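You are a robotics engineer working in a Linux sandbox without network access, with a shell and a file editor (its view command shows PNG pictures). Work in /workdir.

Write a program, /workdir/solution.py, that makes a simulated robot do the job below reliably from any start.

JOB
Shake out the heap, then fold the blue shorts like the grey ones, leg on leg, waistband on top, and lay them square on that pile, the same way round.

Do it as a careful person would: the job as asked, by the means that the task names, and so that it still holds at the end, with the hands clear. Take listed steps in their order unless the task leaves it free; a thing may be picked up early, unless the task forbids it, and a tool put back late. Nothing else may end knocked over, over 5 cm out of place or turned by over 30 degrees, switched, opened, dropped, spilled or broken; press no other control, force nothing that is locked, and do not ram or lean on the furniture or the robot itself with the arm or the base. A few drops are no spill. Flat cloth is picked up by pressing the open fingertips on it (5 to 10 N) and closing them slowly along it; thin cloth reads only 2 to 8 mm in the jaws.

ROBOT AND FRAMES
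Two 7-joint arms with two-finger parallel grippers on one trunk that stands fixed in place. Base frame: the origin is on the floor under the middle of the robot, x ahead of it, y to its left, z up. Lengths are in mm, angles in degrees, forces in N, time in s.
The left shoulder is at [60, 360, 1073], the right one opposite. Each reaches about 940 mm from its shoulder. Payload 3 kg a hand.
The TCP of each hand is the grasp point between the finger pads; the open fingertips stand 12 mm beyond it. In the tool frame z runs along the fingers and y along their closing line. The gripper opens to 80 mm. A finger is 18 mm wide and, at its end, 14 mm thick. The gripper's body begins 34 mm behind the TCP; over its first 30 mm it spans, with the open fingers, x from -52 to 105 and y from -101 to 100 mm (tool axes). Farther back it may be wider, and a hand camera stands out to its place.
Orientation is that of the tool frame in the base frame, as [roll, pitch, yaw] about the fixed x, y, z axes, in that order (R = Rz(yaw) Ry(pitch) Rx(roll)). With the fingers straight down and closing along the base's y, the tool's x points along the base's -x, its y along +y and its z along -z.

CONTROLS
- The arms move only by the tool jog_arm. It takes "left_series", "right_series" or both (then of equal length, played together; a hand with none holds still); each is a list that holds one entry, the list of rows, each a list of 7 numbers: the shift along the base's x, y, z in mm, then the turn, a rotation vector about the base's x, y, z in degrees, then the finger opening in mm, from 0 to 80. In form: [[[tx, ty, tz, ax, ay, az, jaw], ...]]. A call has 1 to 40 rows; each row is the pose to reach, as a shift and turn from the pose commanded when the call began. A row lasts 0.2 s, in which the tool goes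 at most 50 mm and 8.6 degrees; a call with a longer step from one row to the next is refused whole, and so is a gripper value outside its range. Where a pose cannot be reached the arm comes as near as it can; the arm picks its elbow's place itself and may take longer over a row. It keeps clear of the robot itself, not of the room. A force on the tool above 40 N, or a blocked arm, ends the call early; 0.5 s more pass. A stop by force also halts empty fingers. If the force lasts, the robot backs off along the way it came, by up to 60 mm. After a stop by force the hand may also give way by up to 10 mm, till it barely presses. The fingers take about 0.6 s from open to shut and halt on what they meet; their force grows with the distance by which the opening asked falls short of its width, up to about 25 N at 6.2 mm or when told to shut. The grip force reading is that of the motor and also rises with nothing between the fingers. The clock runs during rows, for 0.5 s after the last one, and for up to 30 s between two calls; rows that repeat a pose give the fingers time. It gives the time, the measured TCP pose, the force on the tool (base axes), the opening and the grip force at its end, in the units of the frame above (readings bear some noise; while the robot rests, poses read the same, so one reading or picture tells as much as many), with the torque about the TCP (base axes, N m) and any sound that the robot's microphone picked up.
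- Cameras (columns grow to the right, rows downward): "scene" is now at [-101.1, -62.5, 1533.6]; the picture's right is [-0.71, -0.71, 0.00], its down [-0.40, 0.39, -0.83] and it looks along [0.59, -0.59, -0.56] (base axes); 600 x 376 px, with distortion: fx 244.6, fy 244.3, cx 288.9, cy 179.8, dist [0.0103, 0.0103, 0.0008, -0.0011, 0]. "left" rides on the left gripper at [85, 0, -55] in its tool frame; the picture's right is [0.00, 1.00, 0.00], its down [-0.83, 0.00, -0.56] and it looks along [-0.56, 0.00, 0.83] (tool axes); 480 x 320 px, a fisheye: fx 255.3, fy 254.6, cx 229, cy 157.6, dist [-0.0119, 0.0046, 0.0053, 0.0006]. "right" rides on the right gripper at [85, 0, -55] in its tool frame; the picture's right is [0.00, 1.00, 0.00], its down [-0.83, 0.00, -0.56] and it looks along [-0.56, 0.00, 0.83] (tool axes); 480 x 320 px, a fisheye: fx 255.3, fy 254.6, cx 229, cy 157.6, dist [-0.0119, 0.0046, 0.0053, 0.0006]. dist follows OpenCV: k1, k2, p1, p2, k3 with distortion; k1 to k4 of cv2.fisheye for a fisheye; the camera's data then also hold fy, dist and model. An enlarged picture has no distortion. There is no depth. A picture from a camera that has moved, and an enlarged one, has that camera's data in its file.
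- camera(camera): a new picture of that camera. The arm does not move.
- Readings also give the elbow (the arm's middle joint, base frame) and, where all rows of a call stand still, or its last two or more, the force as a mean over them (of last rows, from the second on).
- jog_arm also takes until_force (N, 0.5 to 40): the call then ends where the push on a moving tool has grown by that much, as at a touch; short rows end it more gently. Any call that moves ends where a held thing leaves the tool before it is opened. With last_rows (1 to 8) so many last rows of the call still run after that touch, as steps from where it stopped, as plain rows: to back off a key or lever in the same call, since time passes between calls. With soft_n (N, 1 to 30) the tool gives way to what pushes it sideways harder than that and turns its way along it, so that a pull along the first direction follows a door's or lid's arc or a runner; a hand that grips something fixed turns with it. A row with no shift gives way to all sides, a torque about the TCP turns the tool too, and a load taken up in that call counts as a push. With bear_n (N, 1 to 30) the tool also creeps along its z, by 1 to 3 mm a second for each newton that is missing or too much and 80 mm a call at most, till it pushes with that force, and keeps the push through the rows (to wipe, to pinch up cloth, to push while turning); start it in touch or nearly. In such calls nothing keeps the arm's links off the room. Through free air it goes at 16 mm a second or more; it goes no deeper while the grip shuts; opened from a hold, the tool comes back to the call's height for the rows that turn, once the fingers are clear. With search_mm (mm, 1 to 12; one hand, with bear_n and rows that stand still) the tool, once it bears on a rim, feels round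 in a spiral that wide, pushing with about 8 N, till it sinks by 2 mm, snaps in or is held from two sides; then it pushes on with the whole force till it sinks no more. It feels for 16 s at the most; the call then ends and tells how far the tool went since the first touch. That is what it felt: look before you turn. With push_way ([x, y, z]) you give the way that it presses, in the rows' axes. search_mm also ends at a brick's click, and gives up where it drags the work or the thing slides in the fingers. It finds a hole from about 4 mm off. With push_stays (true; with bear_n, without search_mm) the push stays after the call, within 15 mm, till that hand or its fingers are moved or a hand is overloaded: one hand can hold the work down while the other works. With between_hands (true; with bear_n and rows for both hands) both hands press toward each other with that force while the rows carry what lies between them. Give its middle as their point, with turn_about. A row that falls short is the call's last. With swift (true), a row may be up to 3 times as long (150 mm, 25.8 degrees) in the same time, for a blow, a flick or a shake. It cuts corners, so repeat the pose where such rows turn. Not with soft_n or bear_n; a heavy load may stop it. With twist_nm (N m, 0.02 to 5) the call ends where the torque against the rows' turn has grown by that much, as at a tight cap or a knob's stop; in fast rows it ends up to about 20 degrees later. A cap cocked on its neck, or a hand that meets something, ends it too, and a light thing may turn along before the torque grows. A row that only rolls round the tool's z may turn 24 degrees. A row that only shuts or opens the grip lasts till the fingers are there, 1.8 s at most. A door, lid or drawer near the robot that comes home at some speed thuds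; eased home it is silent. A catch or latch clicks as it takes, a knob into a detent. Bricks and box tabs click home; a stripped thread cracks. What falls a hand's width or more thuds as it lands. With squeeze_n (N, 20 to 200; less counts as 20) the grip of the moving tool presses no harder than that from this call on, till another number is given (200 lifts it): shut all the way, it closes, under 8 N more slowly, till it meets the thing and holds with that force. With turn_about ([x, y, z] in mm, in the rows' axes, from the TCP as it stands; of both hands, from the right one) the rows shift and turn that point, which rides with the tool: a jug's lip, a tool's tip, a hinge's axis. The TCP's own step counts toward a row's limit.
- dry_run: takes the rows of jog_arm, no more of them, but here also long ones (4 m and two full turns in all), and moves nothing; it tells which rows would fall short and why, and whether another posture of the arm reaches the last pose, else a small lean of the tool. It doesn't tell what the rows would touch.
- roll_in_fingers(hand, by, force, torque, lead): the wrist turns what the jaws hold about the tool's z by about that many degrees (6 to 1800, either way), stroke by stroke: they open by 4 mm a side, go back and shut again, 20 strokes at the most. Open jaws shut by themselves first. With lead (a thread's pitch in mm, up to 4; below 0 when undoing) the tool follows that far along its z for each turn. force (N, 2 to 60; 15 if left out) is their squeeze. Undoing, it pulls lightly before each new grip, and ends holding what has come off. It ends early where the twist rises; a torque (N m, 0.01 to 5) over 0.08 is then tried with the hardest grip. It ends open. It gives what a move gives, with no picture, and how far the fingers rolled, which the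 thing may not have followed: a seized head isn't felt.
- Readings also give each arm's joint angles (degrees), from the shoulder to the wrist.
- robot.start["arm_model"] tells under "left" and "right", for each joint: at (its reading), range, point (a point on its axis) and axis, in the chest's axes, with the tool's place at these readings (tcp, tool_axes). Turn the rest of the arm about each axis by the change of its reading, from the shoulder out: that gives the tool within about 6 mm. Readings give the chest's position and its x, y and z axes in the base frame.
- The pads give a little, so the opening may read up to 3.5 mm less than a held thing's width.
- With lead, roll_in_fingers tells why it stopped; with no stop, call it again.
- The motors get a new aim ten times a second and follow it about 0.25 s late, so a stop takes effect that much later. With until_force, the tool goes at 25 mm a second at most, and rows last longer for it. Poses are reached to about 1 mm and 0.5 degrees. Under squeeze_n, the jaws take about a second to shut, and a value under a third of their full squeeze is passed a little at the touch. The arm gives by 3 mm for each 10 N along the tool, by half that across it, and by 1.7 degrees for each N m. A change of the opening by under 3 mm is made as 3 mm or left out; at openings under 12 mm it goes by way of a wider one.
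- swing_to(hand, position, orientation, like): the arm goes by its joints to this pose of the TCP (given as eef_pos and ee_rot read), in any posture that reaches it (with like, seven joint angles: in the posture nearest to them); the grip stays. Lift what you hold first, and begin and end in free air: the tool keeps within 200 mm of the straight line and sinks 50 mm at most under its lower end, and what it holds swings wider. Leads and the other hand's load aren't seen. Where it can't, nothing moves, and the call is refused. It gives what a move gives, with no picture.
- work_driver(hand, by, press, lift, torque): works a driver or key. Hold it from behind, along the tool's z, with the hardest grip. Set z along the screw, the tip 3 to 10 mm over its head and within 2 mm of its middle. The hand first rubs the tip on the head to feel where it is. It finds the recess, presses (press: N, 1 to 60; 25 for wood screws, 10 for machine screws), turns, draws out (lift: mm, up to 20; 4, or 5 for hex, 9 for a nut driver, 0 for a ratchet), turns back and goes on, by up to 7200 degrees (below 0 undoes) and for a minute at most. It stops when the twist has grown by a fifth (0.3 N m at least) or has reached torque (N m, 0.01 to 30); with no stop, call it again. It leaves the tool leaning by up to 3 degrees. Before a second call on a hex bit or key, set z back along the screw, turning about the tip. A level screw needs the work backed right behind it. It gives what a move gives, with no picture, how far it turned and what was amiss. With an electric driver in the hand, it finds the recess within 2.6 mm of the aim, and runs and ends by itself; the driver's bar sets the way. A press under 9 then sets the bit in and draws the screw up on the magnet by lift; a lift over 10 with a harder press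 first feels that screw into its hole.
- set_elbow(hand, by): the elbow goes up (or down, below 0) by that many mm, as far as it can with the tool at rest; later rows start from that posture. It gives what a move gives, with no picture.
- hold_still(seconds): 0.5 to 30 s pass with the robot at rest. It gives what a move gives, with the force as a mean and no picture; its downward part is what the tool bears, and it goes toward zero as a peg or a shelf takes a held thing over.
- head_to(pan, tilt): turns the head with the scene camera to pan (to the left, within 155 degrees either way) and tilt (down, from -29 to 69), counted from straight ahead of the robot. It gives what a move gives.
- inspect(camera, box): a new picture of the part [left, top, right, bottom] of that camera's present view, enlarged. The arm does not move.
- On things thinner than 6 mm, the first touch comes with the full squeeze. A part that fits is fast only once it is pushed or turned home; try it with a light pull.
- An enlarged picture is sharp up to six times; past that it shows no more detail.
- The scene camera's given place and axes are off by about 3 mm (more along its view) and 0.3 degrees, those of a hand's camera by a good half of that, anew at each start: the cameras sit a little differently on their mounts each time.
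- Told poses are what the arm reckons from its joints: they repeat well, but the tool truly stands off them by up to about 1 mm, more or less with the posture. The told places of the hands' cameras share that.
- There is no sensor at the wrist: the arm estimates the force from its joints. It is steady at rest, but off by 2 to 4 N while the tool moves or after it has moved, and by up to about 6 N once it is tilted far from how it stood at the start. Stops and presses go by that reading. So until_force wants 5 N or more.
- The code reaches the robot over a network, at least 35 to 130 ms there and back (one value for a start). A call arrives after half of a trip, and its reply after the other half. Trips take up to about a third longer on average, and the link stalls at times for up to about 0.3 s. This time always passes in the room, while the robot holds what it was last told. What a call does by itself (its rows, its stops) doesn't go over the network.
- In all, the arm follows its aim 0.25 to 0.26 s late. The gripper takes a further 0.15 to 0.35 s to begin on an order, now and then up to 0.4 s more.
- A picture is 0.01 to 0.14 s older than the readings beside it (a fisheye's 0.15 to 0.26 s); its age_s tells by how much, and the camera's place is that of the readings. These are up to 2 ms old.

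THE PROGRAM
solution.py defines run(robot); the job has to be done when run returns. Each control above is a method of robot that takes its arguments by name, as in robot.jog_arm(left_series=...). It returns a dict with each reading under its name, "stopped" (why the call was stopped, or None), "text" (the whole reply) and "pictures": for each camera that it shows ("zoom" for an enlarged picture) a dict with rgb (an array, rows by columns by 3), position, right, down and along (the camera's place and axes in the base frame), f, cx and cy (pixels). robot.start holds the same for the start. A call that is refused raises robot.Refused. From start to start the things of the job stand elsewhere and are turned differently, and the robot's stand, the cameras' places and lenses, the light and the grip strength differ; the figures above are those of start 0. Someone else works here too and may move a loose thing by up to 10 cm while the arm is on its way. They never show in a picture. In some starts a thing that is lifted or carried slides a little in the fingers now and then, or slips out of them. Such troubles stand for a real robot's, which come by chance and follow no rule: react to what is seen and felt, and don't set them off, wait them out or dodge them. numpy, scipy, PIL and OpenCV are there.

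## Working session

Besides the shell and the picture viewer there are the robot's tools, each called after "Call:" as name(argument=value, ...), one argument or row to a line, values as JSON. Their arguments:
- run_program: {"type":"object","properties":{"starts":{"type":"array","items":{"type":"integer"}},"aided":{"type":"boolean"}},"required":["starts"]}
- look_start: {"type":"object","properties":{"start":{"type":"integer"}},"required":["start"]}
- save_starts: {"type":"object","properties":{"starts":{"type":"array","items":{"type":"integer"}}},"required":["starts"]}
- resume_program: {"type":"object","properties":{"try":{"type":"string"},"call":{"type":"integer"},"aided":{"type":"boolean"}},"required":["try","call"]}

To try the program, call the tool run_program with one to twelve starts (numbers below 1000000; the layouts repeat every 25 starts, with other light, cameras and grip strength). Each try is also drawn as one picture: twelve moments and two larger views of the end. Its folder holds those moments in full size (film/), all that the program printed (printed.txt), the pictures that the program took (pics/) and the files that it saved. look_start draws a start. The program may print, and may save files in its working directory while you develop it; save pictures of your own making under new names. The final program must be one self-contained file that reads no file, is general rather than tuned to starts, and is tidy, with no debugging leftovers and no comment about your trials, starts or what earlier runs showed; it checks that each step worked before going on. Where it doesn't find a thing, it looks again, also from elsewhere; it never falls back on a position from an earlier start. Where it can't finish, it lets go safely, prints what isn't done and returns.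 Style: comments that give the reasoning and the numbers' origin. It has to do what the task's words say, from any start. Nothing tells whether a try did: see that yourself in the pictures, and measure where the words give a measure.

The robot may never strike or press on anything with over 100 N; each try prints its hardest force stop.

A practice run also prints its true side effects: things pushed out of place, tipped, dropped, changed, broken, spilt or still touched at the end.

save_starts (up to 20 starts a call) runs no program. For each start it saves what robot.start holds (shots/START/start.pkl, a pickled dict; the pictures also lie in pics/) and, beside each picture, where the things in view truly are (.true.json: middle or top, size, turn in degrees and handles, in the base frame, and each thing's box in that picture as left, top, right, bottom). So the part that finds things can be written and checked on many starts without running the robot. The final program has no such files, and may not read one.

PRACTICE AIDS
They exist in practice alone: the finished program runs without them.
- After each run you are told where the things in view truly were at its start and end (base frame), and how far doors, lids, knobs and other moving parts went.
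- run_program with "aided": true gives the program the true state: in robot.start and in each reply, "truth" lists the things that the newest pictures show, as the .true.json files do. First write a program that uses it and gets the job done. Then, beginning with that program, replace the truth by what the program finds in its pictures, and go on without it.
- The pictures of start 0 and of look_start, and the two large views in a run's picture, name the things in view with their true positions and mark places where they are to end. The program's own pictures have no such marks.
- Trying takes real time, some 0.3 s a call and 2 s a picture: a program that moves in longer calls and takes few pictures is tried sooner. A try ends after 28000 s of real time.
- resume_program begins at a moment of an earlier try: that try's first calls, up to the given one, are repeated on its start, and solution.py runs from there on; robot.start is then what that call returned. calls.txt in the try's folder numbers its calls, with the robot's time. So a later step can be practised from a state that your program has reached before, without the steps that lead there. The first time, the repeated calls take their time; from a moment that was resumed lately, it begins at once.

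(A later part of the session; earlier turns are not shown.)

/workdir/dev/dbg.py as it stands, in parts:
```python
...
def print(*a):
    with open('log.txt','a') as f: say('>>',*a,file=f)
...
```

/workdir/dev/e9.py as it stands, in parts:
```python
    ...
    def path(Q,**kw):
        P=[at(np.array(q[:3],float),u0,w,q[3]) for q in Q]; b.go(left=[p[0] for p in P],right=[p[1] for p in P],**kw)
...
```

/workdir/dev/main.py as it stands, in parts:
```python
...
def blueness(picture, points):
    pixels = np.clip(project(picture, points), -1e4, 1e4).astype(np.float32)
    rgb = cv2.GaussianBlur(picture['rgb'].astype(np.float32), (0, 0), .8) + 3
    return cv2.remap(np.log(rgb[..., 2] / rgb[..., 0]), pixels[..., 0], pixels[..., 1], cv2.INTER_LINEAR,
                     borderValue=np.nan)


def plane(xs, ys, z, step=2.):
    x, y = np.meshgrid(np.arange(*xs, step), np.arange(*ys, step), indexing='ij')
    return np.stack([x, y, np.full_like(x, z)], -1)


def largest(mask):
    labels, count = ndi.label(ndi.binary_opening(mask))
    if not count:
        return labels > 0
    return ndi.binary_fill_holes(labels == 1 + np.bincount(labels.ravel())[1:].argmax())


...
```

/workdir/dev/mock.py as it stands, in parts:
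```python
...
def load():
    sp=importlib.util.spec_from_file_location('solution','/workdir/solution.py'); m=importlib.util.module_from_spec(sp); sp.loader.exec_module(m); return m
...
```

```bash
cd /workdir; cat dev/dbg.py; echo ------; cat dev/v17.py; echo ------; cat dev/m.py; echo -----; cat dev/holds.py; echo ----; cat dev/mock.py
```

```text
# ======== development only ========
import pickle, sys, traceback
say=print
def print(*a):
    with open('log.txt','a') as f: say('>>',*a,file=f)
STARTS=[[406.2, -61.5, 1049.9], [408.1, -45.8, 1061.4], [476.6, -90.1, 1088.6], [562.7, -110.7, 1084.5], [483.6, -37.3, 1034.5], [483.5, -41.5, 1038.7], [475.7, -94.2, 1099.5], [479.3, -76.1, 1055.6], [404.7, -69.0, 1103.1], [611.4, -23.6, 1104.3], [408.8, -42.5, 1080.4], [575.0, -26.4, 1088.9], [409.0, -35.7, 1072.2], [544.6, -108.3, 1058.4], [408.5, -35.0, 1077.1], [482.6, -53.7, 1022.6], [485.3, -21.9, 1040.3], [405.0, -66.5, 1072.8], [484.5, -17.2, 1054.9], [481.8, -59.6, 1045.1], [637.4, -12.4, 1057.3], [481.2, -61.3, 1031.3], [405.5, -64.6, 1095.6], [407.2, -52.3, 1054.6], [582.8, -116.1, 1016.2]]
class Stop(BaseException): pass
class Spy:
    def __init__(s,r): s.r=r; s.start=r.start; s.Refused=r.Refused; s.n=0; s.k=0; s.last=r.start
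    def __getattr__(s,name):
        def call(**kw):
            f=sys._getframe(1); job=[]; meth=[]
            while f and f.f_code.co_name!='run':
                n=f.f_code.co_name
                if n[0]!='<': (meth if 'self' in f.f_locals else job).append(n)
                f=f.f_back
            job=[j for j in job if j not in('carry',)]
            tag=(job[0] if job else 'run'); m=meth[-1] if meth else name
            gate(tag,m,s.last['t'])
            r=getattr(s.r,name)(**kw); s.k+=1
            with open('log.txt','a') as o:
                if 'left_eef_pos' in r and name not in('camera','inspect'):
                    s.last=r
                    say(s.k,r['t'],tag,meth[0] if 'pinch' not in meth and meth and 0 else ('pinch' if 'pinch' in meth else m),*[f"{h[0]}:{np.round(r[h+'_eef_pos']).astype(int).tolist()} F{np.round(r[h+'_contact_force']).astype(int).tolist()} w{r[h+'_width']}" for h in HANDS if h+'_series' in kw or name!='jog_arm'],
                        *[f"J{h[0]}{np.round(r[h+'_joint angles']).astype(int).tolist()}" for h in HANDS if abs(r[h+'_joint angles'][2])>45],(r['stopped'] or '')[15:75],file=o)
                if name in('camera','inspect'):
                    p=r['pictures'][kw['camera'] if name=='camera' else 'zoom']; s.n+=1; nm=f"{tag}{'R' if kw['camera']=='right' else 'L' if kw['camera']=='left' else ''}".replace('_','')
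                    pickle.dump((p,r.get('truth'),{k:v for k,v in s.last.items() if k not in('pictures','text')}),open(f'p_{s.n:02d}_{nm}.pkl','wb'))
                    t=[t for t in r.get('truth') or [] if t['name']=='blue shorts']
                    say(s.k,'  PIC',s.n,nm,*[(np.array(t['own_corners']).astype(int).tolist(),'neck',t['neck'],'open',t['lies_open'],'top',t['top_z']) for t in t],file=o)
            return r
        return call
_run=run
def run(robot):
    k=int(np.argmin([np.linalg.norm(np.array(robot.start['left_eef_pos'])-q) for q in STARTS]))
    v=variant(k); globals().update(v); print('variant',k,v); spy=Spy(robot)
    try: _run(spy)
    except Stop as e: print('STOP',e)
    except Exception: print('CRASH',traceback.format_exc()); say('CRASH',traceback.format_exc()[-300:])
    say('t',spy.last['t'],[l[3:70].strip() for l in open('log.txt') if l.startswith(('>> trouble','>> STOP','>> on the pile'))])
------
def variant(k):
    k%=12
    return dict(SEAM_DROP=[25,60][k%2],TILT=[0,12][k//2%2],BAND_BITE=[(20,70),(26,80)][(k//4+k)%2],DRAG_HEIGHT=[65,95,65][k//4],DRAG_BITE=[(13,46),(13,46),(28,80)][k//4])
def gate(tag,m,t):
    if tag=='take_heap' and t>70: raise Stop('restart')
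    if tag=='hold_by_hems' and t>200: raise Stop('third round')
------
#!/usr/bin/env python3
"""m.py out 'glob of runs' 'name1,name2' cols width [o]"""
import sys,re; sys.path.insert(0,'/workdir/dev')
from viz import *
out,rg,names,cols,w=sys.argv[1:6]; mode=sys.argv[6] if len(sys.argv)>6 else ''
ds=[]
for g in rg.split(','): ds+=sorted(glob.glob('/workdir/runs/'+g),key=lambda d:[int(x) for x in re.findall(r'\d+',d)])
ims=[]
for d in ds:
    for n in names.split(','):
        fs=sorted(glob.glob(f'{d}/p_*_{n}.pkl'))
        if not fs: ims.append(np.zeros((10,int(w),3),np.uint8)); continue
        for f in fs:
            p=load(f); im=p['rgb'].copy()
            if mode.startswith('o'):
                a=[float(x) for x in mode[1:].split(',')] if len(mode)>1 else [747,350,1100,-650,200]
                im=ortho(p,a[0],a[1:3],a[3:5],(a[4]-a[3])/int(w),grid=True)
            im=cv2.resize(im,(int(w),int(im.shape[0]*int(w)/im.shape[1])),interpolation=cv2.INTER_AREA)
            cv2.putText(im,d.split('/')[-1]+' '+f.split('/')[-1][2:-4],(2,im.shape[0]-6),0,.45,(255,0,255),1,cv2.LINE_AA); ims.append(im)
save(out,mont(ims,int(cols)))
-----
import sys,glob,pickle,numpy as np,re
for d in sorted(glob.glob('/workdir/runs/'+sys.argv[1]),key=lambda d:[int(x) for x in re.findall(r'\d+',d)]):
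    out=[]
    for f in sorted(glob.glob(d+'/p_*.pkl')):
        n=f.split('_')[-1][:-4]
        if n not in sys.argv[2].split(','): continue
        p,t,s=pickle.load(open(f,'rb')); t=[x for x in t or [] if 'blue' in x['name']]
        if not t: continue
        c=np.array(t[0]['own_corners']); o=f.split('/')[-1][2:4]+':'
        for h in('left','right'):
            if s[h+'_width']<20:
                e=np.linalg.norm(c-s[h+'_eef_pos'],axis=1); o+=f"{h[0]}={'ABCD'[e.argmin()]}{e.min():.0f}(w{s[h+'_width']:.0f})"
        z=s['right_eef_pos'][2]-c[:,2]; k=np.argsort(-z); o+=f" low {'ABCD'[k[0]]}{z[k[0]]:.0f} {'ABCD'[k[1]]}{z[k[1]]:.0f}"; out.append(o)
    print(d.split('/')[-1],' | '.join(out))
----
"""Offline stand-in: checks row limits and reach, and paints a blue patch where .shape() says."""
import sys, os, pickle, copy, numpy as np, cv2, importlib.util
sys.path.insert(0,'/workdir/dev')
from scipy.spatial.transform import Rotation as Rot
import kin, viz
class Refused(Exception): pass
class Mock:
    Refused=Refused
    def __init__(s,k=0,useik=True):
        s.start=pickle.load(open(f'/workdir/shots/{k}/start.pkl','rb')); s.t=0; s.useik=useik
        s.p={h:np.array(s.start[h+'_eef_pos']) for h in kin.SH}; s.R={h:Rot.from_euler('xyz',s.start[h+'_ee_rot'],degrees=True).as_matrix() for h in kin.SH}
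        s.q={h:np.array(s.start[h+'_joint angles']) for h in kin.SH}; s.w={h:80. for h in kin.SH}; s.pan,s.tilt=s.start['head pan, tilt']; s.n=0; s.hangs=0; s.pile=np.array([(619,-710,6),(633,-816,0),(604,-785,15),(687,-693,14),(626,-790,-10),(572,-700,-9)][k%6],float)
    def reply(s,stopped=None,pics=None):
        r={'t':round(s.t,1),'stopped':stopped,'text':'','pictures':pics or {},'truth':[{'name':'blue shorts','own_corners':[[430,70,746],[430,-480,746],[750,-360,746],[750,0,746]],'neck':[450,-210,746],'lies_open':.5,'top_z':760},{'name':'folded grey shorts','centre':[660,-790,769],'yaw':-85}]}; s.n+=1
        for h in kin.SH:
            r[h+'_eef_pos']=list(s.p[h]); r[h+'_ee_rot']=list(Rot.from_matrix(s.R[h]).as_euler('xyz',degrees=True)); r[h+'_width']=max(s.w[h],4.); r[h+'_contact_force']=[0,0,0]; r[h+'_gripper_force']=0; r[h+'_joint angles']=list(s.q[h]); r[h+'_elbow']=list(kin.fk(h,s.q[h],True)[2][3])
        return r
    def jog_arm(s,left_series=None,right_series=None,until_force=None,swift=False,**kw):
        stopped=None; ser={h:x[0] for h,x in(('left',left_series),('right',right_series)) if x}
        assert len({len(x) for x in ser.values()})==1
        for h,rows in ser.items():
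            assert 1<=len(rows)<=40
            pp=np.zeros(3);pr=Rot.identity(); p0,R0=s.p[h].copy(),s.R[h].copy(); bad=0
            for i,r in enumerate(rows):
                k=3 if swift else 1; rr=Rot.from_rotvec(r[3:6],degrees=True)
                assert 0<=r[6]<=80
                if np.linalg.norm(np.array(r[:3])-pp)>50*k or np.degrees((rr*pr.inv()).magnitude())>8.6*k: raise Refused(f'{h} row {i} step {np.linalg.norm(np.array(r[:3])-pp)} {np.degrees((rr*pr.inv()).magnitude())}')
                pp=np.array(r[:3]);pr=rr; s.p[h]=p0+pp; s.R[h]=rr.as_matrix()@R0; s.w[h]=r[6]
                if s.useik and (i%3==2 or i==len(rows)-1):
                    s.q[h],e=kin.ik(h,s.p[h],s.R[h],s.q[h])
                    if e>3 and not bad: bad=1; print('  MOCK unreachable',h,s.p[h].round(),s.q[h].round(),round(e))
                if until_force and (s.p[h][2]<(793 if s.p[h][1]<-560 else 761) or (len(ser)==2 and i>len(rows)*.4)): stopped='force'; break
                low=min((s.p[h]+s.R[h]@[x,y,z])[2] for x in(-52,105) for y in(-100,100) for z in(-34,-64))
                if low<(785 if s.p[h][1]<-560 else 750) and s.p[h][0]>400 and not bad: bad=1; print('  MOCK body low',h,s.p[h].round(),round(low))
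        A,B=[np.vstack([np.linspace(a,b,8) for a,b in zip(P[3:],P[4:]+[s.p[h]-s.R[h][:,2]*100])]) for h in kin.SH for P in[kin.fk(h,s.q[h],True)[2]]]
        d=np.linalg.norm(A[:,None]-B,axis=-1).min()
        if d<190: print('  MOCK arms close',round(d),s.p['left'].round(),s.p['right'].round())
        s.t+=0.2*len(rows)+0.6
        return s.reply(stopped)
    def hold_still(s,seconds): s.t+=seconds; return s.reply()
    def head_to(s,pan,tilt): s.pan,s.tilt=pan,tilt; s.t+=1; return s.reply()
    def set_elbow(s,hand,by): return s.reply()
    def cam(s,c):
        p=copy.deepcopy(s.start['pictures'][c])
        if c=='scene':
            R=Rot.from_euler('yz',[s.tilt,s.pan],degrees=True).as_matrix(); p.update(position=np.array([-90,-25,1513.]),along=R[:,0],right=-R[:,1],down=-R[:,2])
        else:
            R=s.R[c]; p.update(position=s.p[c]+R@[85,0,-55],right=R@[0,1,0],down=R@[-.8273,0,-.5617],along=R@[-.5617,0,.8273])
        return p
    def polys(s):
        f=sys._getframe(); st=[]; loc={}
        while f: st.append(f.f_code.co_name); loc.setdefault(f.f_code.co_name,f.f_locals); f=f.f_back
        import main
        Z=lambda P,z=748: np.c_[np.array(P,float),np.full(len(P),z)]
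        pile=Z(main.OUTLINE@main.axes(s.pile[2])+s.pile[:2],777); out=[(pile,(170,170,170))]; B=(90,130,185)
        g=s.p['right']; m=(g+s.p['left'])/2
        if 'hang' in st: P=np.array([g+[0,-60,0],g+[0,60,0],g+[0,60,-400],g+[0,0,-(430 if g[2]<1400 else 640)],g+[0,-60,-400]])
        elif 'hanging' in st:
            s.hangs+=1
            P=m+np.array([[0,280,0],[0,-280,0],[0,-140,-420]]) if s.hangs==1 else m+np.array([[0,280,0],[0,-280,0],[0,-180,-420],[0,180,-420]])
        elif 'take_heap' in st: P=Z([[540,-250],[720,-250],[720,-470],[540,-470]],790)
        elif 'hold_by_hems' in st: P=Z([[820,80],[820,-480],[540,-290]])
        elif 'take_tip' in st: P=Z([[510,-110],[650,-300],[570,-450],[480,-250]])
        elif 'take_far_corners' in st: P=Z([[750,-10],[780,-378],[410,-480],[410,80]] if loc['take_far_corners']['least_width']<300 else [[780,85],[780,-465],[410,-380],[410,0]])
        elif 'fold_leg_on_leg' in st: P=Z([[705,70],[705,-300],[415,-385],[415,140]])
        elif 'take_folded_band' in st: P=Z([[705,-115],[705,-300],[415,-385],[415,0]])
        elif s.p['right'][1]<-500 and 'folded' in st: P=pile+[5,5,8]
        else: P=Z(main.OUTLINE+[592,-195],755)
        return out+[(P,B)]
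    def paint(s,p):
        p['rgb'][:]=(200,150,100)
        for P,c in s.polys():
            D=np.vstack([np.linspace(a,b,10) for a,b in zip(P,np.roll(P,-1,0))])
            cv2.fillPoly(p['rgb'],[np.clip(viz.project(p,D),-5000,5000).astype(np.int32)],c)
        return p
    def camera(s,camera): return s.reply(pics={camera:s.paint(s.cam(camera))})
    def inspect(s,camera,box):
        p=s.cam(camera); k=min(600/(box[2]-box[0]),480/(box[3]-box[1])); p.pop('dist');p.pop('model');p.pop('fy')
        p.update(f=p['f']*k,cx=(p['cx']-box[0])*k,cy=(p['cy']-box[1])*k,rgb=np.zeros((int((box[3]-box[1])*k),int((box[2]-box[0])*k),3),np.uint8))
        return s.reply(pics={'zoom':s.paint(p)})
def load():
    sp=importlib.util.spec_from_file_location('solution','/workdir/solution.py'); m=importlib.util.module_from_spec(sp); sp.loader.exec_module(m); return m
if __name__=='__main__':
    os.makedirs('/tmp/mock',exist_ok=True); os.chdir('/tmp/mock'); m=load()
    for k in sys.argv[1:]: r=Mock(int(k)); m.run(r); print('total',r.t,r.n)
```

```bash
cd /workdir; cat dev/viz.py; ls runs | tail -60; cat runs/017_start19/log.txt | cut -c1-220
```

```text
import numpy as np, cv2, json, pickle, sys, glob
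def load(path):
    if path.endswith('.pkl'): return pickle.load(open(path,'rb'))[0]
    p=json.load(open(path[:-4]+'.json')); p['rgb']=cv2.imread(path)[:,:,::-1].copy(); return p
def project(p,P):
    P=np.asarray(P,float); sh=P.shape[:-1]; d=P.reshape(-1,3)-np.array(p['position'])
    x,y,z=d@np.array(p['right']),d@np.array(p['down']),d@np.array(p['along'])
    k=p.get('dist'); fy=p.get('fy',p['f'])
    if p.get('model')=='fisheye':
        r=np.hypot(x,y)+1e-9; t=np.arctan2(r,z); td=t*(1+k[0]*t**2+k[1]*t**4+k[2]*t**6+k[3]*t**8); u,v=x/r*td,y/r*td
    else:
        z=np.maximum(z,1e-3);u,v=x/z,y/z
        if k is not None and len(k)==5:
            r2=u*u+v*v; g=1+k[0]*r2+k[1]*r2**2+k[4]*r2**3
            u,v=u*g+2*k[2]*u*v+k[3]*(r2+2*u*u), v*g+k[2]*(r2+2*v*v)+2*k[3]*u*v
    return np.stack([p['f']*u+p['cx'],fy*v+p['cy']],-1).reshape(*sh,2)
def ortho(p,z=746,xr=(300,1100),yr=(-1100,300),mm=1.5,grid=True):
    xs=np.arange(xr[1],xr[0],-mm); ys=np.arange(yr[1],yr[0],-mm)
    X,Y=np.meshgrid(xs,ys,indexing='ij'); uv=project(p,np.stack([X,Y,np.full_like(X,z)],-1)).astype(np.float32)
    o=cv2.remap(p['rgb'],uv[...,0],uv[...,1],cv2.INTER_CUBIC)
    if grid:
        for x in range(-2000,2000,100):
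            if xr[0]<x<xr[1]:
                r=int((xr[1]-x)/mm); cv2.putText(o,str(x),(0,r),0,.4,(255,255,0)); 
                for y in range(-2000,2000,100):
                    c=int((yr[1]-y)/mm); cv2.drawMarker(o,(c,r),(255,255,0),0,5)
            if yr[0]<x<yr[1]:
                c=int((yr[1]-x)/mm); cv2.putText(o,str(x),(c-15,10),0,.4,(255,255,0))
    return o
def mont(ims,n,w=None):
    if w: ims=[cv2.resize(i,(w,int(i.shape[0]*w/i.shape[1])),interpolation=cv2.INTER_AREA if w<i.shape[1] else cv2.INTER_CUBIC) for i in ims]
    H=max(i.shape[0] for i in ims);W=max(i.shape[1] for i in ims)
    ims=[np.pad(i,((0,H-i.shape[0]),(0,W-i.shape[1]),(0,0))) for i in ims]
    while len(ims)%n: ims.append(np.zeros_like(ims[0]))
    return np.vstack([np.hstack(ims[i:i+n]) for i in range(0,len(ims),n)])
def save(name,im): cv2.imwrite(name,np.ascontiguousarray(im[:,:,::-1]))
def pile_of(d):
    for f in sorted(glob.glob(d+'/p_*.pkl')):
        for t in pickle.load(open(f,'rb'))[1] or []:
            if 'grey' in t['name'] and t['centre'][2]>762: return t
def pile_ortho(p,t,z=777,half=200,box=True):
    a=np.radians(t['yaw']+90); u=np.array([np.cos(a),np.sin(a),0]); v=np.array([-u[1],u[0],0])
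    U,V=np.meshgrid(np.arange(half,-half,-1.),np.arange(half,-half,-1.),indexing='ij')
    P=np.array([*t['centre'][:2],z])+U[...,None]*u+V[...,None]*v
    uv=project(p,P).astype(np.float32); o=cv2.remap(p['rgb'],uv[...,0],uv[...,1],cv2.INTER_CUBIC)
    if box: cv2.rectangle(o,(half-158,half-139),(half+158,half+139),(255,0,0),1)
    return o
009_start2
009_start3
009_start4
009_start5
009_start6
009_start7
009_start8
009_start9
010_start10
011_start5
012_start0
012_start1
012_start10
012_start11
012_start2
012_start3
012_start4
012_start5
012_start6
012_start7
012_start8
012_start9
013_start0
013_start1
013_start10
013_start11
013_start2
013_start3
013_start4
013_start5
013_start6
013_start7
013_start8
013_start9
014_start0
015_start0
016_start0
016_start1
016_start10
016_start11
016_start2
016_start3
016_start4
016_start5
016_start6
016_start7
016_start8
016_start9
017_start12
017_start13
017_start14
017_start15
017_start16
017_start17
017_start18
017_start19
017_start20
017_start21
017_start22
017_start23
>> variant 19 {'SEAM_DROP': 60, 'TILT': 12, 'BAND_BITE': (20, 70), 'DRAG_HEIGHT': 95, 'DRAG_BITE': (13, 46)}
1 1.2 run turn_head l:[482, -60, 1045] F[0, 0, 0] w79.9 r:[397, -444, 1040] F[0, 0, 0] w79.9 
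2   PIC 1 run ([[583, -344, 746], [589, -461, 746], [697, -476, 748], [724, -326, 748]], 'neck', [652.0, -431.0, 746.0], 'open', 0.18, 'top', 863.0)
3 4.5 take_heap go l:[480, 280, 1000] F[0, 0, 0] w79.9 r:[480, -600, 1000] F[-1, 2, 1] w79.9 
4   PIC 2 takeheap ([[583, -344, 746], [589, -461, 746], [697, -476, 748], [724, -326, 748]], 'neck', [652.0, -431.0, 746.0], 'open', 0.18, 'top', 863.0)
5 7.1 take_heap go r:[598, -352, 900] F[0, 1, 0] w79.9 
6 8.9 take_heap go r:[597, -353, 810] F[0, 1, 4] w79.9 
7 11.8 take_heap shift r:[596, -353, 811] F[0, 0, 1] w8.3 
8 15.8 hang go r:[571, -20, 1279] F[0, 0, -4] w7.3 
9 18.2 hang shake r:[570, -20, 1279] F[1, 1, -3] w7.3 
10   PIC 3 hang ([[561, -77, 904], [593, -35, 1095], [590, -10, 1082], [508, 22, 913]], 'neck', [596.0, 95.0, 1039.0], 'open', 0.11, 'top', 1303.0)
>> hanging from one hand: 447 mm long
11 23.1 find_two_corners go r:[570, -430, 815] F[1, 2, 1] w7.1 
12 24.9 find_two_corners release r:[570, -430, 815] F[1, 1, 1] w79.9 
13 26.6 find_two_corners release r:[570, -429, 935] F[1, 2, -1] w79.9 
14   PIC 4 taketip ([[567, -183, 746], [574, -290, 750], [563, -264, 750], [512, -85, 753]], 'neck', [659.0, -195.0, 752.0], 'open', 0.26, 'top', 837.0)
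15 29.7 take_tip take r:[517, -111, 780] F[0, 0, 2] w69.9 
16 31.8 take_tip pinch r:[518, -111, 759] F[-1, 1, 2] w69.9 7 (right hand): the force on the tool changed by as much as 
17 35.8 take_tip pinch r:[519, -111, 759] F[0, 0, 6] w5.0 
18 40.2 hang go r:[569, 50, 1448] F[1, 1, -3] w4.9 
19 44.9 hang shake r:[569, 49, 1448] F[1, 2, 0] w4.9 
20   PIC 5 hang ([[593, 65, 1025], [524, -11, 815], [617, 114, 1143], [579, 73, 1456]], 'neck', [593.0, 79.0, 1302.0], 'open', 0.11, 'top', 1464.0)
>> hanging from one hand: 693 mm long
21 50.4 find_two_corners go r:[570, -530, 985] F[0, 3, 0] w4.9 
22   PIC 6 taketip ([[618, -282, 758], [515, -92, 755], [660, -467, 749], [581, -506, 980]], 'neck', [618.0, -540.0, 839.0], 'open', 0.32, 'top', 1001.0)
23 54.0 take_tip take l:[500, -120, 781] F[0, 1, 0] w70.0 
24 56.0 take_tip pinch l:[501, -121, 760] F[-1, 1, 2] w70.0 7 (left hand): the force on the tool changed by as much as w
25 59.6 take_tip pinch l:[501, -121, 760] F[0, 1, 6] w4.1 
26 62.9 hold_by_hems hold_up l:[480, -7, 1217] F[0, 0, -2] w4.1 r:[479, -412, 1220] F[1, 0, -2] w4.9 
27 67.2 hold_by_hems tighten l:[479, 75, 1217] F[0, -1, -2] w4.1 r:[480, -494, 1220] F[0, 3, -1] w5.0 19 (right hand): the force on the tool changed by as much as
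28 68.0 hold_by_hems tighten l:[480, 70, 1217] F[-1, 0, -2] w4.1 r:[480, -490, 1220] F[0, 2, -1] w5.0 
29 70.2 hold_by_hems shake l:[480, 70, 1217] F[0, -1, 0] w4.1 r:[480, -490, 1220] F[0, 4, 0] w5.0 
30   PIC 7 holdbyhems ([[410, -369, 826], [490, 95, 1225], [419, -318, 980], [495, -467, 1216]], 'neck', [469.0, -447.0, 1082.0], 'open', 0.16, 'top', 1237.0)
>> two corners held: 569 mm apart, 165 mm wide at the bottom
31 75.2 hold_by_hems both l:[820, 80, 801] F[-2, -1, 1] w4.1 r:[820, -479, 801] F[-1, 2, 1] w5.0 
32   PIC 8 holdbyhems ([[518, -328, 747], [828, 106, 808], [607, -305, 774], [834, -457, 796]], 'neck', [722.0, -438.0, 752.0], 'open', 0.45, 'top', 817.0)
33 76.9 hold_by_hems release r:[820, -480, 799] F[1, 0, 1] w79.9 
34 78.5 hold_by_hems release r:[820, -480, 900] F[1, 1, -1] w79.9 
35   PIC 9 taketip ([[517, -327, 747], [828, 107, 808], [607, -300, 773], [862, -543, 750]], 'neck', [723.0, -433.0, 751.0], 'open', 0.49, 'top', 815.0)
36 82.1 take_tip take r:[517, -334, 782] F[0, 2, 1] w70.0 
37 84.1 take_tip pinch r:[518, -334, 760] F[0, 1, 1] w69.9 7 (right hand): the force on the tool changed by as much as 
38 90.3 take_tip pinch r:[518, -334, 760] F[2, 0, 6] w6.3 
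39 94.2 hold_by_hems hold_up l:[520, 35, 1249] F[0, 1, -2] w4.1 r:[519, -435, 1247] F[0, 2, -2] w3.8 
40 98.8 hold_by_hems tighten l:[519, 122, 1249] F[-1, -2, -1] w4.1 r:[519, -523, 1246] F[0, 4, 0] w3.8 20 (left hand): the force on the tool changed by as much as 
41 99.6 hold_by_hems tighten l:[520, 78, 1250] F[-1, 2, 0] w4.1 r:[519, -478, 1247] F[0, 0, -1] w3.8 
42 102.0 hold_by_hems shake l:[519, 78, 1250] F[0, 0, -1] w4.1 r:[518, -479, 1246] F[2, 2, -1] w3.8 
43   PIC 10 holdbyhems ([[522, -476, 1233], [509, 103, 1259], [503, -13, 870], [509, -382, 830]], 'neck', [497.0, -199.0, 839.0], 'open', 0.16, 'top', 1264.0)
>> two corners held: 646 mm apart, 387 mm wide at the bottom
44 108.3 lay_open both l:[401, 85, 806] F[0, 0, 0] w4.1 r:[400, -472, 806] F[1, 0, 1] w3.8 
45 109.9 shake_out release l:[400, 85, 805] F[0, 1, 0] w79.7 r:[401, -472, 806] F[0, 0, 1] w79.9 
46 111.5 shake_out release l:[401, 85, 904] F[0, 1, -1] w79.7 r:[400, -471, 906] F[2, 2, 0] w79.9 
47 114.0 shake_out park l:[479, 280, 1001] F[-1, 1, 1] w79.7 r:[480, -600, 1000] F[-1, 2, -1] w79.9 Jr[23, -9, -52, 136, -9, 50, -113] 
48   PIC 11 takefarcorners ([[393, -471, 704], [383, 107, 730], [768, 0, 754], [809, -371, 756]], 'neck', [798.0, -188.0, 748.0], 'open', 0.73, 'top', 783.0)
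>> far corners [775.  -4.] [ 815. -364.]: 362 mm apart
49 117.5 take_far_corners take l:[758, -24, 781] F[0, 1, 2] w69.6 r:[793, -348, 780] F[-2, 1, 1] w70.0 
50 119.3 take_far_corners pinch l:[758, -24, 764] F[1, 2, 2] w69.6 6 (left hand): the force on the tool changed by as much as w
51 121.8 take_far_corners pinch l:[758, -25, 762] F[-3, 2, 10] w2.9 
52 123.8 take_far_corners pinch r:[793, -348, 760] F[0, 0, 1] w70.0 7 (right hand): the force on the tool changed by as much as 
53 126.6 take_far_corners pinch r:[794, -347, 760] F[0, 2, 9] w4.1 
54 130.6 shake_out hold_up l:[480, -40, 1268] F[1, 1, -2] w2.9 r:[479, -341, 1264] F[1, 2, -1] w3.8 
55 132.4 shake_out tighten l:[480, -19, 1269] F[0, -1, -1] w2.9 r:[479, -361, 1264] F[0, 3, -1] w3.8 6 (left hand): the force on the tool changed by as much as w
56 133.2 shake_out tighten l:[480, -22, 1268] F[0, 1, -1] w2.9 r:[479, -358, 1264] F[1, 1, -2] w3.8 
57 135.6 shake_out shake l:[480, -22, 1269] F[-1, 1, 0] w2.9 r:[479, -358, 1264] F[1, 2, -1] w3.9 
>> waistband held: 342 mm between the hands
58 142.4 lay_open both l:[355, -22, 790] F[0, 2, 0] w2.9 r:[355, -358, 791] F[0, 0, 1] w3.9 
59   PIC 12 shakeout ([[760, -417, 768], [682, 10, 746], [367, -6, 784], [367, -371, 790]], 'neck', [344.0, -189.0, 801.0], 'open', 0.73, 'top', 810.0)
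60 145.2 fold_leg_on_leg both l:[315, 55, 1024] F[0, 1, -3] w2.9 r:[315, -283, 1024] F[0, 1, -1] w3.9 
61 149.4 fold_leg_on_leg both l:[685, 54, 773] F[0, 1, 2] w2.9 r:[685, -283, 773] F[-1, 2, 1] w3.9 
62 151.0 fold_leg_on_leg release l:[685, 54, 772] F[0, 1, 2] w49.8 r:[685, -283, 773] F[0, 1, 2] w50.5 
63 152.6 fold_leg_on_leg release l:[706, 54, 862] F[0, 1, 0] w49.8 r:[705, -283, 862] F[1, 1, 0] w50.5 
64 155.6 fold_leg_on_leg park l:[480, 280, 1000] F[-1, -1, -1] w79.9 r:[480, -600, 1000] F[2, 2, 1] w79.9 Jr[30, -11, -59, 136, -12, 50, -111] 
65   PIC 13 foldlegonleg ([[585, -343, 747], [503, 86, 746], [704, 74, 748], [713, -302, 754]], 'neck', [717.0, -114.0, 747.0], 'open', 0.54, 'top', 806.0)
>> waistband lies 364 mm wide at [703.  70.] [ 719. -294.]
66 160.4 fold_leg_on_leg take r:[643, 71, 782] F[1, 1, 3] w50.0 
67 162.4 fold_leg_on_leg pinch r:[644, 71, 760] F[0, 0, 2] w50.0 7 (right hand): the force on the tool changed by as much as 
68 165.2 fold_leg_on_leg pinch r:[643, 71, 760] F[-1, 2, 6] w4.5 
69 169.6 fold_leg_on_leg go r:[658, -273, 778] F[0, 1, 2] w4.1 
70 170.8 fold_leg_on_leg release r:[658, -273, 778] F[0, 2, 1] w40.0 
71 172.4 fold_leg_on_leg release r:[659, -302, 868] F[0, 1, -1] w40.0 
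72 175.8 fold_leg_on_leg park r:[480, -600, 1000] F[0, 1, 1] w79.9 
73   PIC 14 takefoldedband ([[586, -343, 746], [625, 115, 751], [705, -281, 782], [724, -283, 754]], 'neck', [718.0, -123.0, 764.0], 'open', 0.39, 'top', 808.0)
>> folded waistband: 411 mm wide at [619. 112.] [ 723. -286.]
>> trouble: the folded waistband is 411 mm wide
74 176.7 put_down park l:[480, 280, 1000] F[0, 0, 0] w79.9 
75 177.6 put_down park r:[480, -600, 1000] F[0, 1, 1] w79.9 
>> STOP restart
```

```bash
cd /workdir; python3 dev/m.py v1.png '017_start1[89]' shakeout,foldlegonleg,takefoldedband 3 560 o750,330,950,-600,200; ls runs/017_start19 runs/017_start19/film
```

```text
runs/017_start19:
calls.txt
film
film.png
log.txt
p_01_run.pkl
p_02_takeheap.pkl
p_03_hang.pkl
p_04_taketip.pkl
p_05_hang.pkl
p_06_taketip.pkl
p_07_holdbyhems.pkl
p_08_holdbyhems.pkl
p_09_taketip.pkl
p_10_holdbyhems.pkl
p_11_takefarcorners.pkl
p_12_shakeout.pkl
p_13_foldlegonleg.pkl
p_14_takefoldedband.pkl
pics
printed.txt
solution.py

runs/017_start19/film:
00_0s.png
01_7s.png
02_23s.png
03_45s.png
04_56s.png
05_68s.png
06_82s.png
07_99s.png
08_114s.png
09_142s.png
10_160s.png
11_178s.png
```

View /workdir/v1.png

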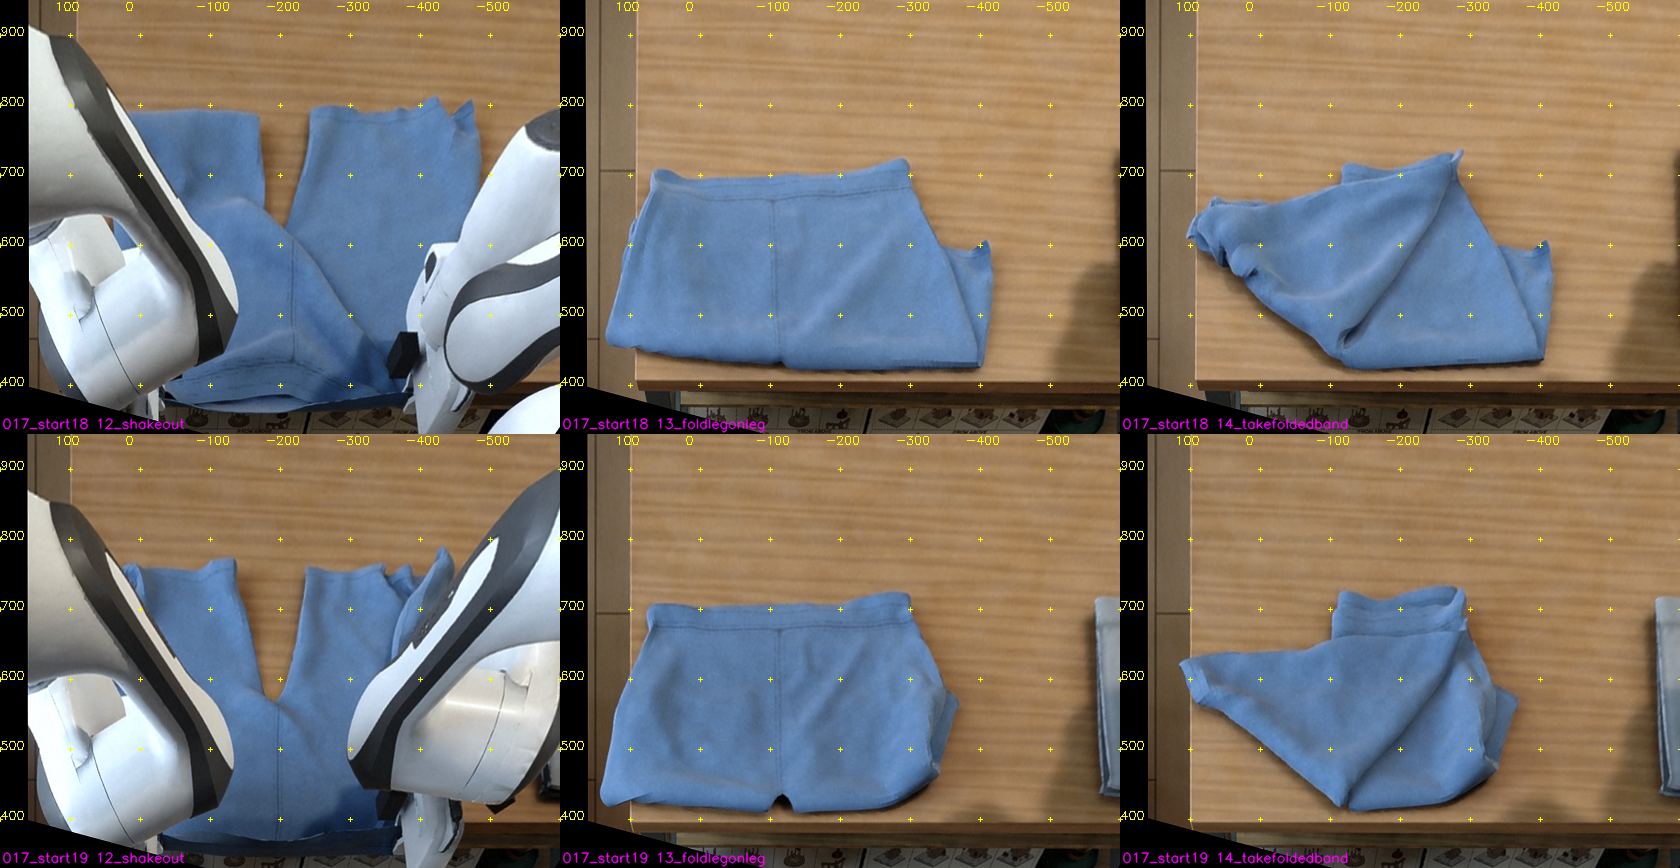

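```bash
cd /workdir; python3 dev/holds.py '017*' hang,holdbyhems | cut -c1-420; grep -h ">> two corners\|>> hanging\|>> trouble\|>> far corners\|>> variant\|waistband" runs/017_start*/log.txt | cut -c1-110
```

```text
017_start12 03:r=B184(w4) low A461 D422 | 05:r=A88(w4) low B596 C524 | 07:l=B19(w5)r=A87(w4) low C361 D274 | 08:l=B19(w5)r=A55(w4) low A55 C54 | 10:l=B18(w5)r=C90(w7) low A489 D241
017_start13 03:r=B179(w4) low A463 D423 | 05:r=D23(w5) low B624 A426 | 07:l=B29(w4)r=D23(w5) low A377 C225 | 08:l=B29(w4)r=D24(w5) low A55 C13 | 10:l=B28(w4)r=A58(w3) low C401 D394
017_start14 03:r=B181(w4) low A457 D419 | 05:r=A128(w4) low B586 C522 | 07:l=B27(w3)r=A130(w4) low C341 D272 | 08:l=B27(w3)r=A113(w4) low C46 D42 | 10:l=C40(w5)r=A128(w4) low B456 D224
017_start15 03:r=B192(w4) low A466 D419 | 05:r=D19(w4) low B626 C314 | 07:l=B29(w4)r=D20(w4) low C222 A30
017_start16 03:r=B184(w5) low A464 D417 | 05:r=A35(w4) low B664 C634 | 07:l=B20(w4)r=A32(w4) low C383 D367
017_start17 03:r=B190(w4) low A469 D459 | 05:r=D48(w6) low B526 A402 | 07:r=B26(w6) low D620 A467 | 09:l=D53(w6)r=B27(w6) low C298 A41 | 10:l=D54(w6)r=B26(w6) low C51 D38 | 12:l=C34(w5)r=B27(w6) low A504 D306
017_start18 03:r=B182(w4) low A467 D432 | 05:r=D48(w3) low B629 A447 | 07:l=B35(w4)r=D50(w3) low A355 C211 | 08:l=B33(w4)r=D39(w3) low A55 B31 | 10:l=B30(w4)r=A10(w5) low D406 C351
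017_start19 03:r=B186(w7) low A375 D366 | 05:r=D27(w5) low B633 A423 | 07:l=B28(w4)r=D27(w5) low A394 C240 | 08:l=B28(w4)r=D27(w5) low A54 C27 | 10:l=B28(w4)r=A14(w4) low D416 C376
017_start20 03:r=B184(w4) low A462 D420 | 05:r=A115(w4) low B592 C529 | 07:l=C32(w5)r=A112(w4) low B407 D195 | 08:l=C32(w5)r=A100(w4) low B54 A40 | 10:l=B36(w4)r=A113(w4) low C412 D117 | 11:l=B36(w4)r=A97(w4) low C40 D24 | 13:l=C40(w5)r=A114(w4) low B424 D245 | 14:l=C40(w5)r=A103(w4) low A44 B41
017_start21 03:r=B192(w4) low A456 D416 | 05:r=A96(w4) low B591 C528 | 07:l=C47(w7)r=A83(w4) low B332 D209 | 08:l=C47(w6)r=A58(w4) low B52 D44 | 10:l=B28(w4)r=A85(w4) low C386 D159 | 11:l=B29(w4)r=A74(w4) low C48 A46 | 13:l=C19(w7)r=A79(w4) low B346 D235
017_start22 03:r=B194(w5) low A470 D460 | 05:r=C14(w12) low B424 D82 | 07:r=B24(w3) low A683 D644 | 09:l=A35(w3)r=B23(w3) low D392 C382
017_start23 03:r=B186(w5) low A461 D418 | 05:r=A90(w2) low B676 C628 | 07:l=C28(w5)r=A89(w2) low B426 D260 | 08:l=C27(w5)r=A61(w2) low A49 B40 | 10:l=B28(w4)r=A85(w2) low C447 D399
>> variant 12 {'SEAM_DROP': 25, 'TILT': 0, 'BAND_BITE': (20, 70), 'DRAG_HEIGHT': 65, 'DRAG_BITE': (13, 46)}
>> hanging from one hand: 535 mm long
>> hanging from one hand: 672 mm long
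>> two corners held: 559 mm apart, 159 mm wide at the bottom
>> two corners held: 454 mm apart, 174 mm wide at the bottom
>> trouble: the two hems could not be found
>> variant 13 {'SEAM_DROP': 60, 'TILT': 0, 'BAND_BITE': (26, 80), 'DRAG_HEIGHT': 65, 'DRAG_BITE': (13, 46)}
>> hanging from one hand: 535 mm long
>> hanging from one hand: 705 mm long
>> two corners held: 590 mm apart, 153 mm wide at the bottom
>> two corners held: 618 mm apart, 363 mm wide at the bottom
>> far corners [791. -44.] [ 793. -402.]: 358 mm apart
>> trouble: the cloth at [771. -62.] is out of the left hand's reach
>> variant 14 {'SEAM_DROP': 25, 'TILT': 12, 'BAND_BITE': (20, 70), 'DRAG_HEIGHT': 65, 'DRAG_BITE': (13, 46)}
>> hanging from one hand: 535 mm long
>> hanging from one hand: 606 mm long
>> two corners held: 550 mm apart, 138 mm wide at the bottom
>> two corners held: 455 mm apart, 219 mm wide at the bottom
>> trouble: the two hems could not be found
>> variant 15 {'SEAM_DROP': 60, 'TILT': 12, 'BAND_BITE': (26, 80), 'DRAG_HEIGHT': 65, 'DRAG_BITE': (13, 46)}
>> hanging from one hand: 535 mm long
>> hanging from one hand: 675 mm long
>> two corners held: 583 mm apart, 408 mm wide at the bottom
>> far corners [415.  86.] [ 625. -282.]: 424 mm apart
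>> waistband held: 390 mm between the hands
>> trouble: the blue shorts are not in view
>> variant 16 {'SEAM_DROP': 25, 'TILT': 0, 'BAND_BITE': (26, 80), 'DRAG_HEIGHT': 95, 'DRAG_BITE': (13, 46)}
>> hanging from one hand: 535 mm long
>> hanging from one hand: 705 mm long
>> two corners held: 620 mm apart, 300 mm wide at the bottom
>> far corners [785. -12.] [ 789. -372.]: 360 mm apart
>> trouble: the cloth at [765. -30.] is out of the left hand's reach
>> variant 17 {'SEAM_DROP': 60, 'TILT': 0, 'BAND_BITE': (20, 70), 'DRAG_HEIGHT': 95, 'DRAG_BITE': (13, 46)}
>> hanging from one hand: 535 mm long
>> hanging from one hand: 507 mm long
>> hanging from one hand: 657 mm long
>> two corners held: 503 mm apart, 333 mm wide at the bottom
>> two corners held: 381 mm apart, 114 mm wide at the bottom
>> trouble: the two hems could not be found
>> variant 18 {'SEAM_DROP': 25, 'TILT': 12, 'BAND_BITE': (26, 80), 'DRAG_HEIGHT': 95, 'DRAG_BITE': (13, 46)}
>> hanging from one hand: 535 mm long
>> hanging from one hand: 678 mm long
>> two corners held: 581 mm apart, 138 mm wide at the bottom
>> two corners held: 603 mm apart, 366 mm wide at the bottom
>> far corners [775.  -6.] [ 811. -362.]: 358 mm apart
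>> waistband held: 349 mm between the hands
>> waistband lies 350 mm wide at [705.  62.] [ 721. -288.]
>> folded waistband: 386 mm wide at [633.  94.] [ 727. -280.]
>> trouble: the folded waistband is 386 mm wide
>> variant 19 {'SEAM_DROP': 60, 'TILT': 12, 'BAND_BITE': (20, 70), 'DRAG_HEIGHT': 95, 'DRAG_BITE': (13, 46)}
>> hanging from one hand: 447 mm long
>> hanging from one hand: 693 mm long
>> two corners held: 569 mm apart, 165 mm wide at the bottom
>> two corners held: 646 mm apart, 387 mm wide at the bottom
>> far corners [775.  -4.] [ 815. -364.]: 362 mm apart
>> waistband held: 342 mm between the hands
>> waistband lies 364 mm wide at [703.  70.] [ 719. -294.]
>> folded waistband: 411 mm wide at [619. 112.] [ 723. -286.]
>> trouble: the folded waistband is 411 mm wide
>> variant 20 {'SEAM_DROP': 25, 'TILT': 0, 'BAND_BITE': (20, 70), 'DRAG_HEIGHT': 65, 'DRAG_BITE': (28, 80)}
>> hanging from one hand: 535 mm long
>> hanging from one hand: 594 mm long
>> two corners held: 499 mm apart, 162 mm wide at the bottom
>> two corners held: 534 mm apart, 108 mm wide at the bottom
>> two corners held: 484 mm apart, 78 mm wide at the bottom
>> trouble: the two hems could not be found
>> variant 21 {'SEAM_DROP': 60, 'TILT': 0, 'BAND_BITE': (26, 80), 'DRAG_HEIGHT': 65, 'DRAG_BITE': (28, 80)}
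>> hanging from one hand: 535 mm long
>> hanging from one hand: 621 mm long
>> two corners held: 502 mm apart, 99 mm wide at the bottom
>> two corners held: 552 mm apart, 138 mm wide at the bottom
>> two corners held: 462 mm apart, 141 mm wide at the bottom
>> trouble: the two hems could not be found
>> variant 22 {'SEAM_DROP': 25, 'TILT': 12, 'BAND_BITE': (20, 70), 'DRAG_HEIGHT': 65, 'DRAG_BITE': (28, 80)}
>> hanging from one hand: 534 mm long
>> hanging from one hand: 432 mm long
>> hanging from one hand: 705 mm long
>> two corners held: 642 mm apart, 285 mm wide at the bottom
>> far corners [823. -24.] [ 801. -376.]: 353 mm apart
>> trouble: the cloth at [802. -41.] is out of the left hand's reach
>> variant 23 {'SEAM_DROP': 60, 'TILT': 12, 'BAND_BITE': (26, 80), 'DRAG_HEIGHT': 65, 'DRAG_BITE': (28, 80)}
>> hanging from one hand: 535 mm long
>> hanging from one hand: 705 mm long
>> two corners held: 500 mm apart, 204 mm wide at the bottom
>> two corners held: 611 mm apart, 390 mm wide at the bottom
>> far corners [831. -38.] [ 783. -406.]: 371 mm apart
>> trouble: the cloth at [809. -53.] is out of the left hand's reach
```

```bash
cd /workdir; cat > /tmp/h.py <<'E'
import sys,glob,pickle,numpy as np
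sys.path.insert(0,'dev'); import main as M
from scipy import ndimage as ndi
for d in sorted(glob.glob('runs/017*')):
    p0=pickle.load(open(d+'/p_01_run.pkl','rb'))[0]; p=pickle.load(open(d+'/p_02_takeheap.pkl','rb'))[0]
    c=M.blueness(p0,M.plane(M.TABLE_X,M.TABLE_Y,M.TABLE,4)); wood=np.nanpercentile(c,30); g=np.median(c[(c>wood+.45)&(c<wood+.9)])
    o=[]
    for h in(0,15,25,45):
        grid=M.plane((407,1100),(-700,160),745+h); m=M.largest(M.blueness(p,grid)>g+.22); P=grid[m][:,:2]
        o.append((P.mean(0).round().astype(int).tolist(),))
    print(d,p['position'],o,m.sum()*4)
E
python3 /tmp/h.py; python3 dev/m.py v1.png '017_start1[2-5]' takeheap 4 420 o745,400,900,-600,-100
```

```text
runs/017_start12 [ -83.2  -21.9 1521.5] [([655, -379],), ([640, -372],), ([631, -367],), ([612, -358],)] 41012
runs/017_start13 [ -83.2  -21.6 1521.4] [([650, -380],), ([636, -373],), ([626, -368],), ([607, -359],)] 40588
runs/017_start14 [ -83.3  -21.3 1521.3] [([651, -377],), ([637, -371],), ([627, -366],), ([608, -357],)] 40480
runs/017_start15 [ -83.3  -21.8 1521.2] [([645, -373],), ([631, -366],), ([622, -362],), ([603, -353],)] 40304
runs/017_start16 [ -83.3  -21.8 1521.3] [([657, -376],), ([643, -369],), ([634, -365],), ([614, -356],)] 41276
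runs/017_start17 [ -83.3  -21.7 1521.3] [([650, -384],), ([636, -377],), ([626, -372],), ([607, -363],)] 41060
runs/017_start18 [ -83.1  -21.5 1521.4] [([658, -386],), ([643, -379],), ([634, -374],), ([615, -365],)] 40684
runs/017_start19 [ -83.3  -21.7 1521.3] [([643, -372],), ([629, -365],), ([619, -360],), ([601, -351],)] 39020
runs/017_start20 [ -83.3  -21.7 1521.3] [([655, -378],), ([641, -371],), ([631, -367],), ([612, -357],)] 41252
runs/017_start21 [ -83.3  -21.9 1521.4] [([650, -372],), ([636, -365],), ([627, -361],), ([608, -352],)] 40604
runs/017_start22 [ -83.4  -21.6 1521.3] [([652, -377],), ([638, -370],), ([629, -365],), ([610, -356],)] 40604
runs/017_start23 [ -83.1  -21.8 1521.5] [([643, -376],), ([629, -369],), ([620, -365],), ([601, -356],)] 40360
```

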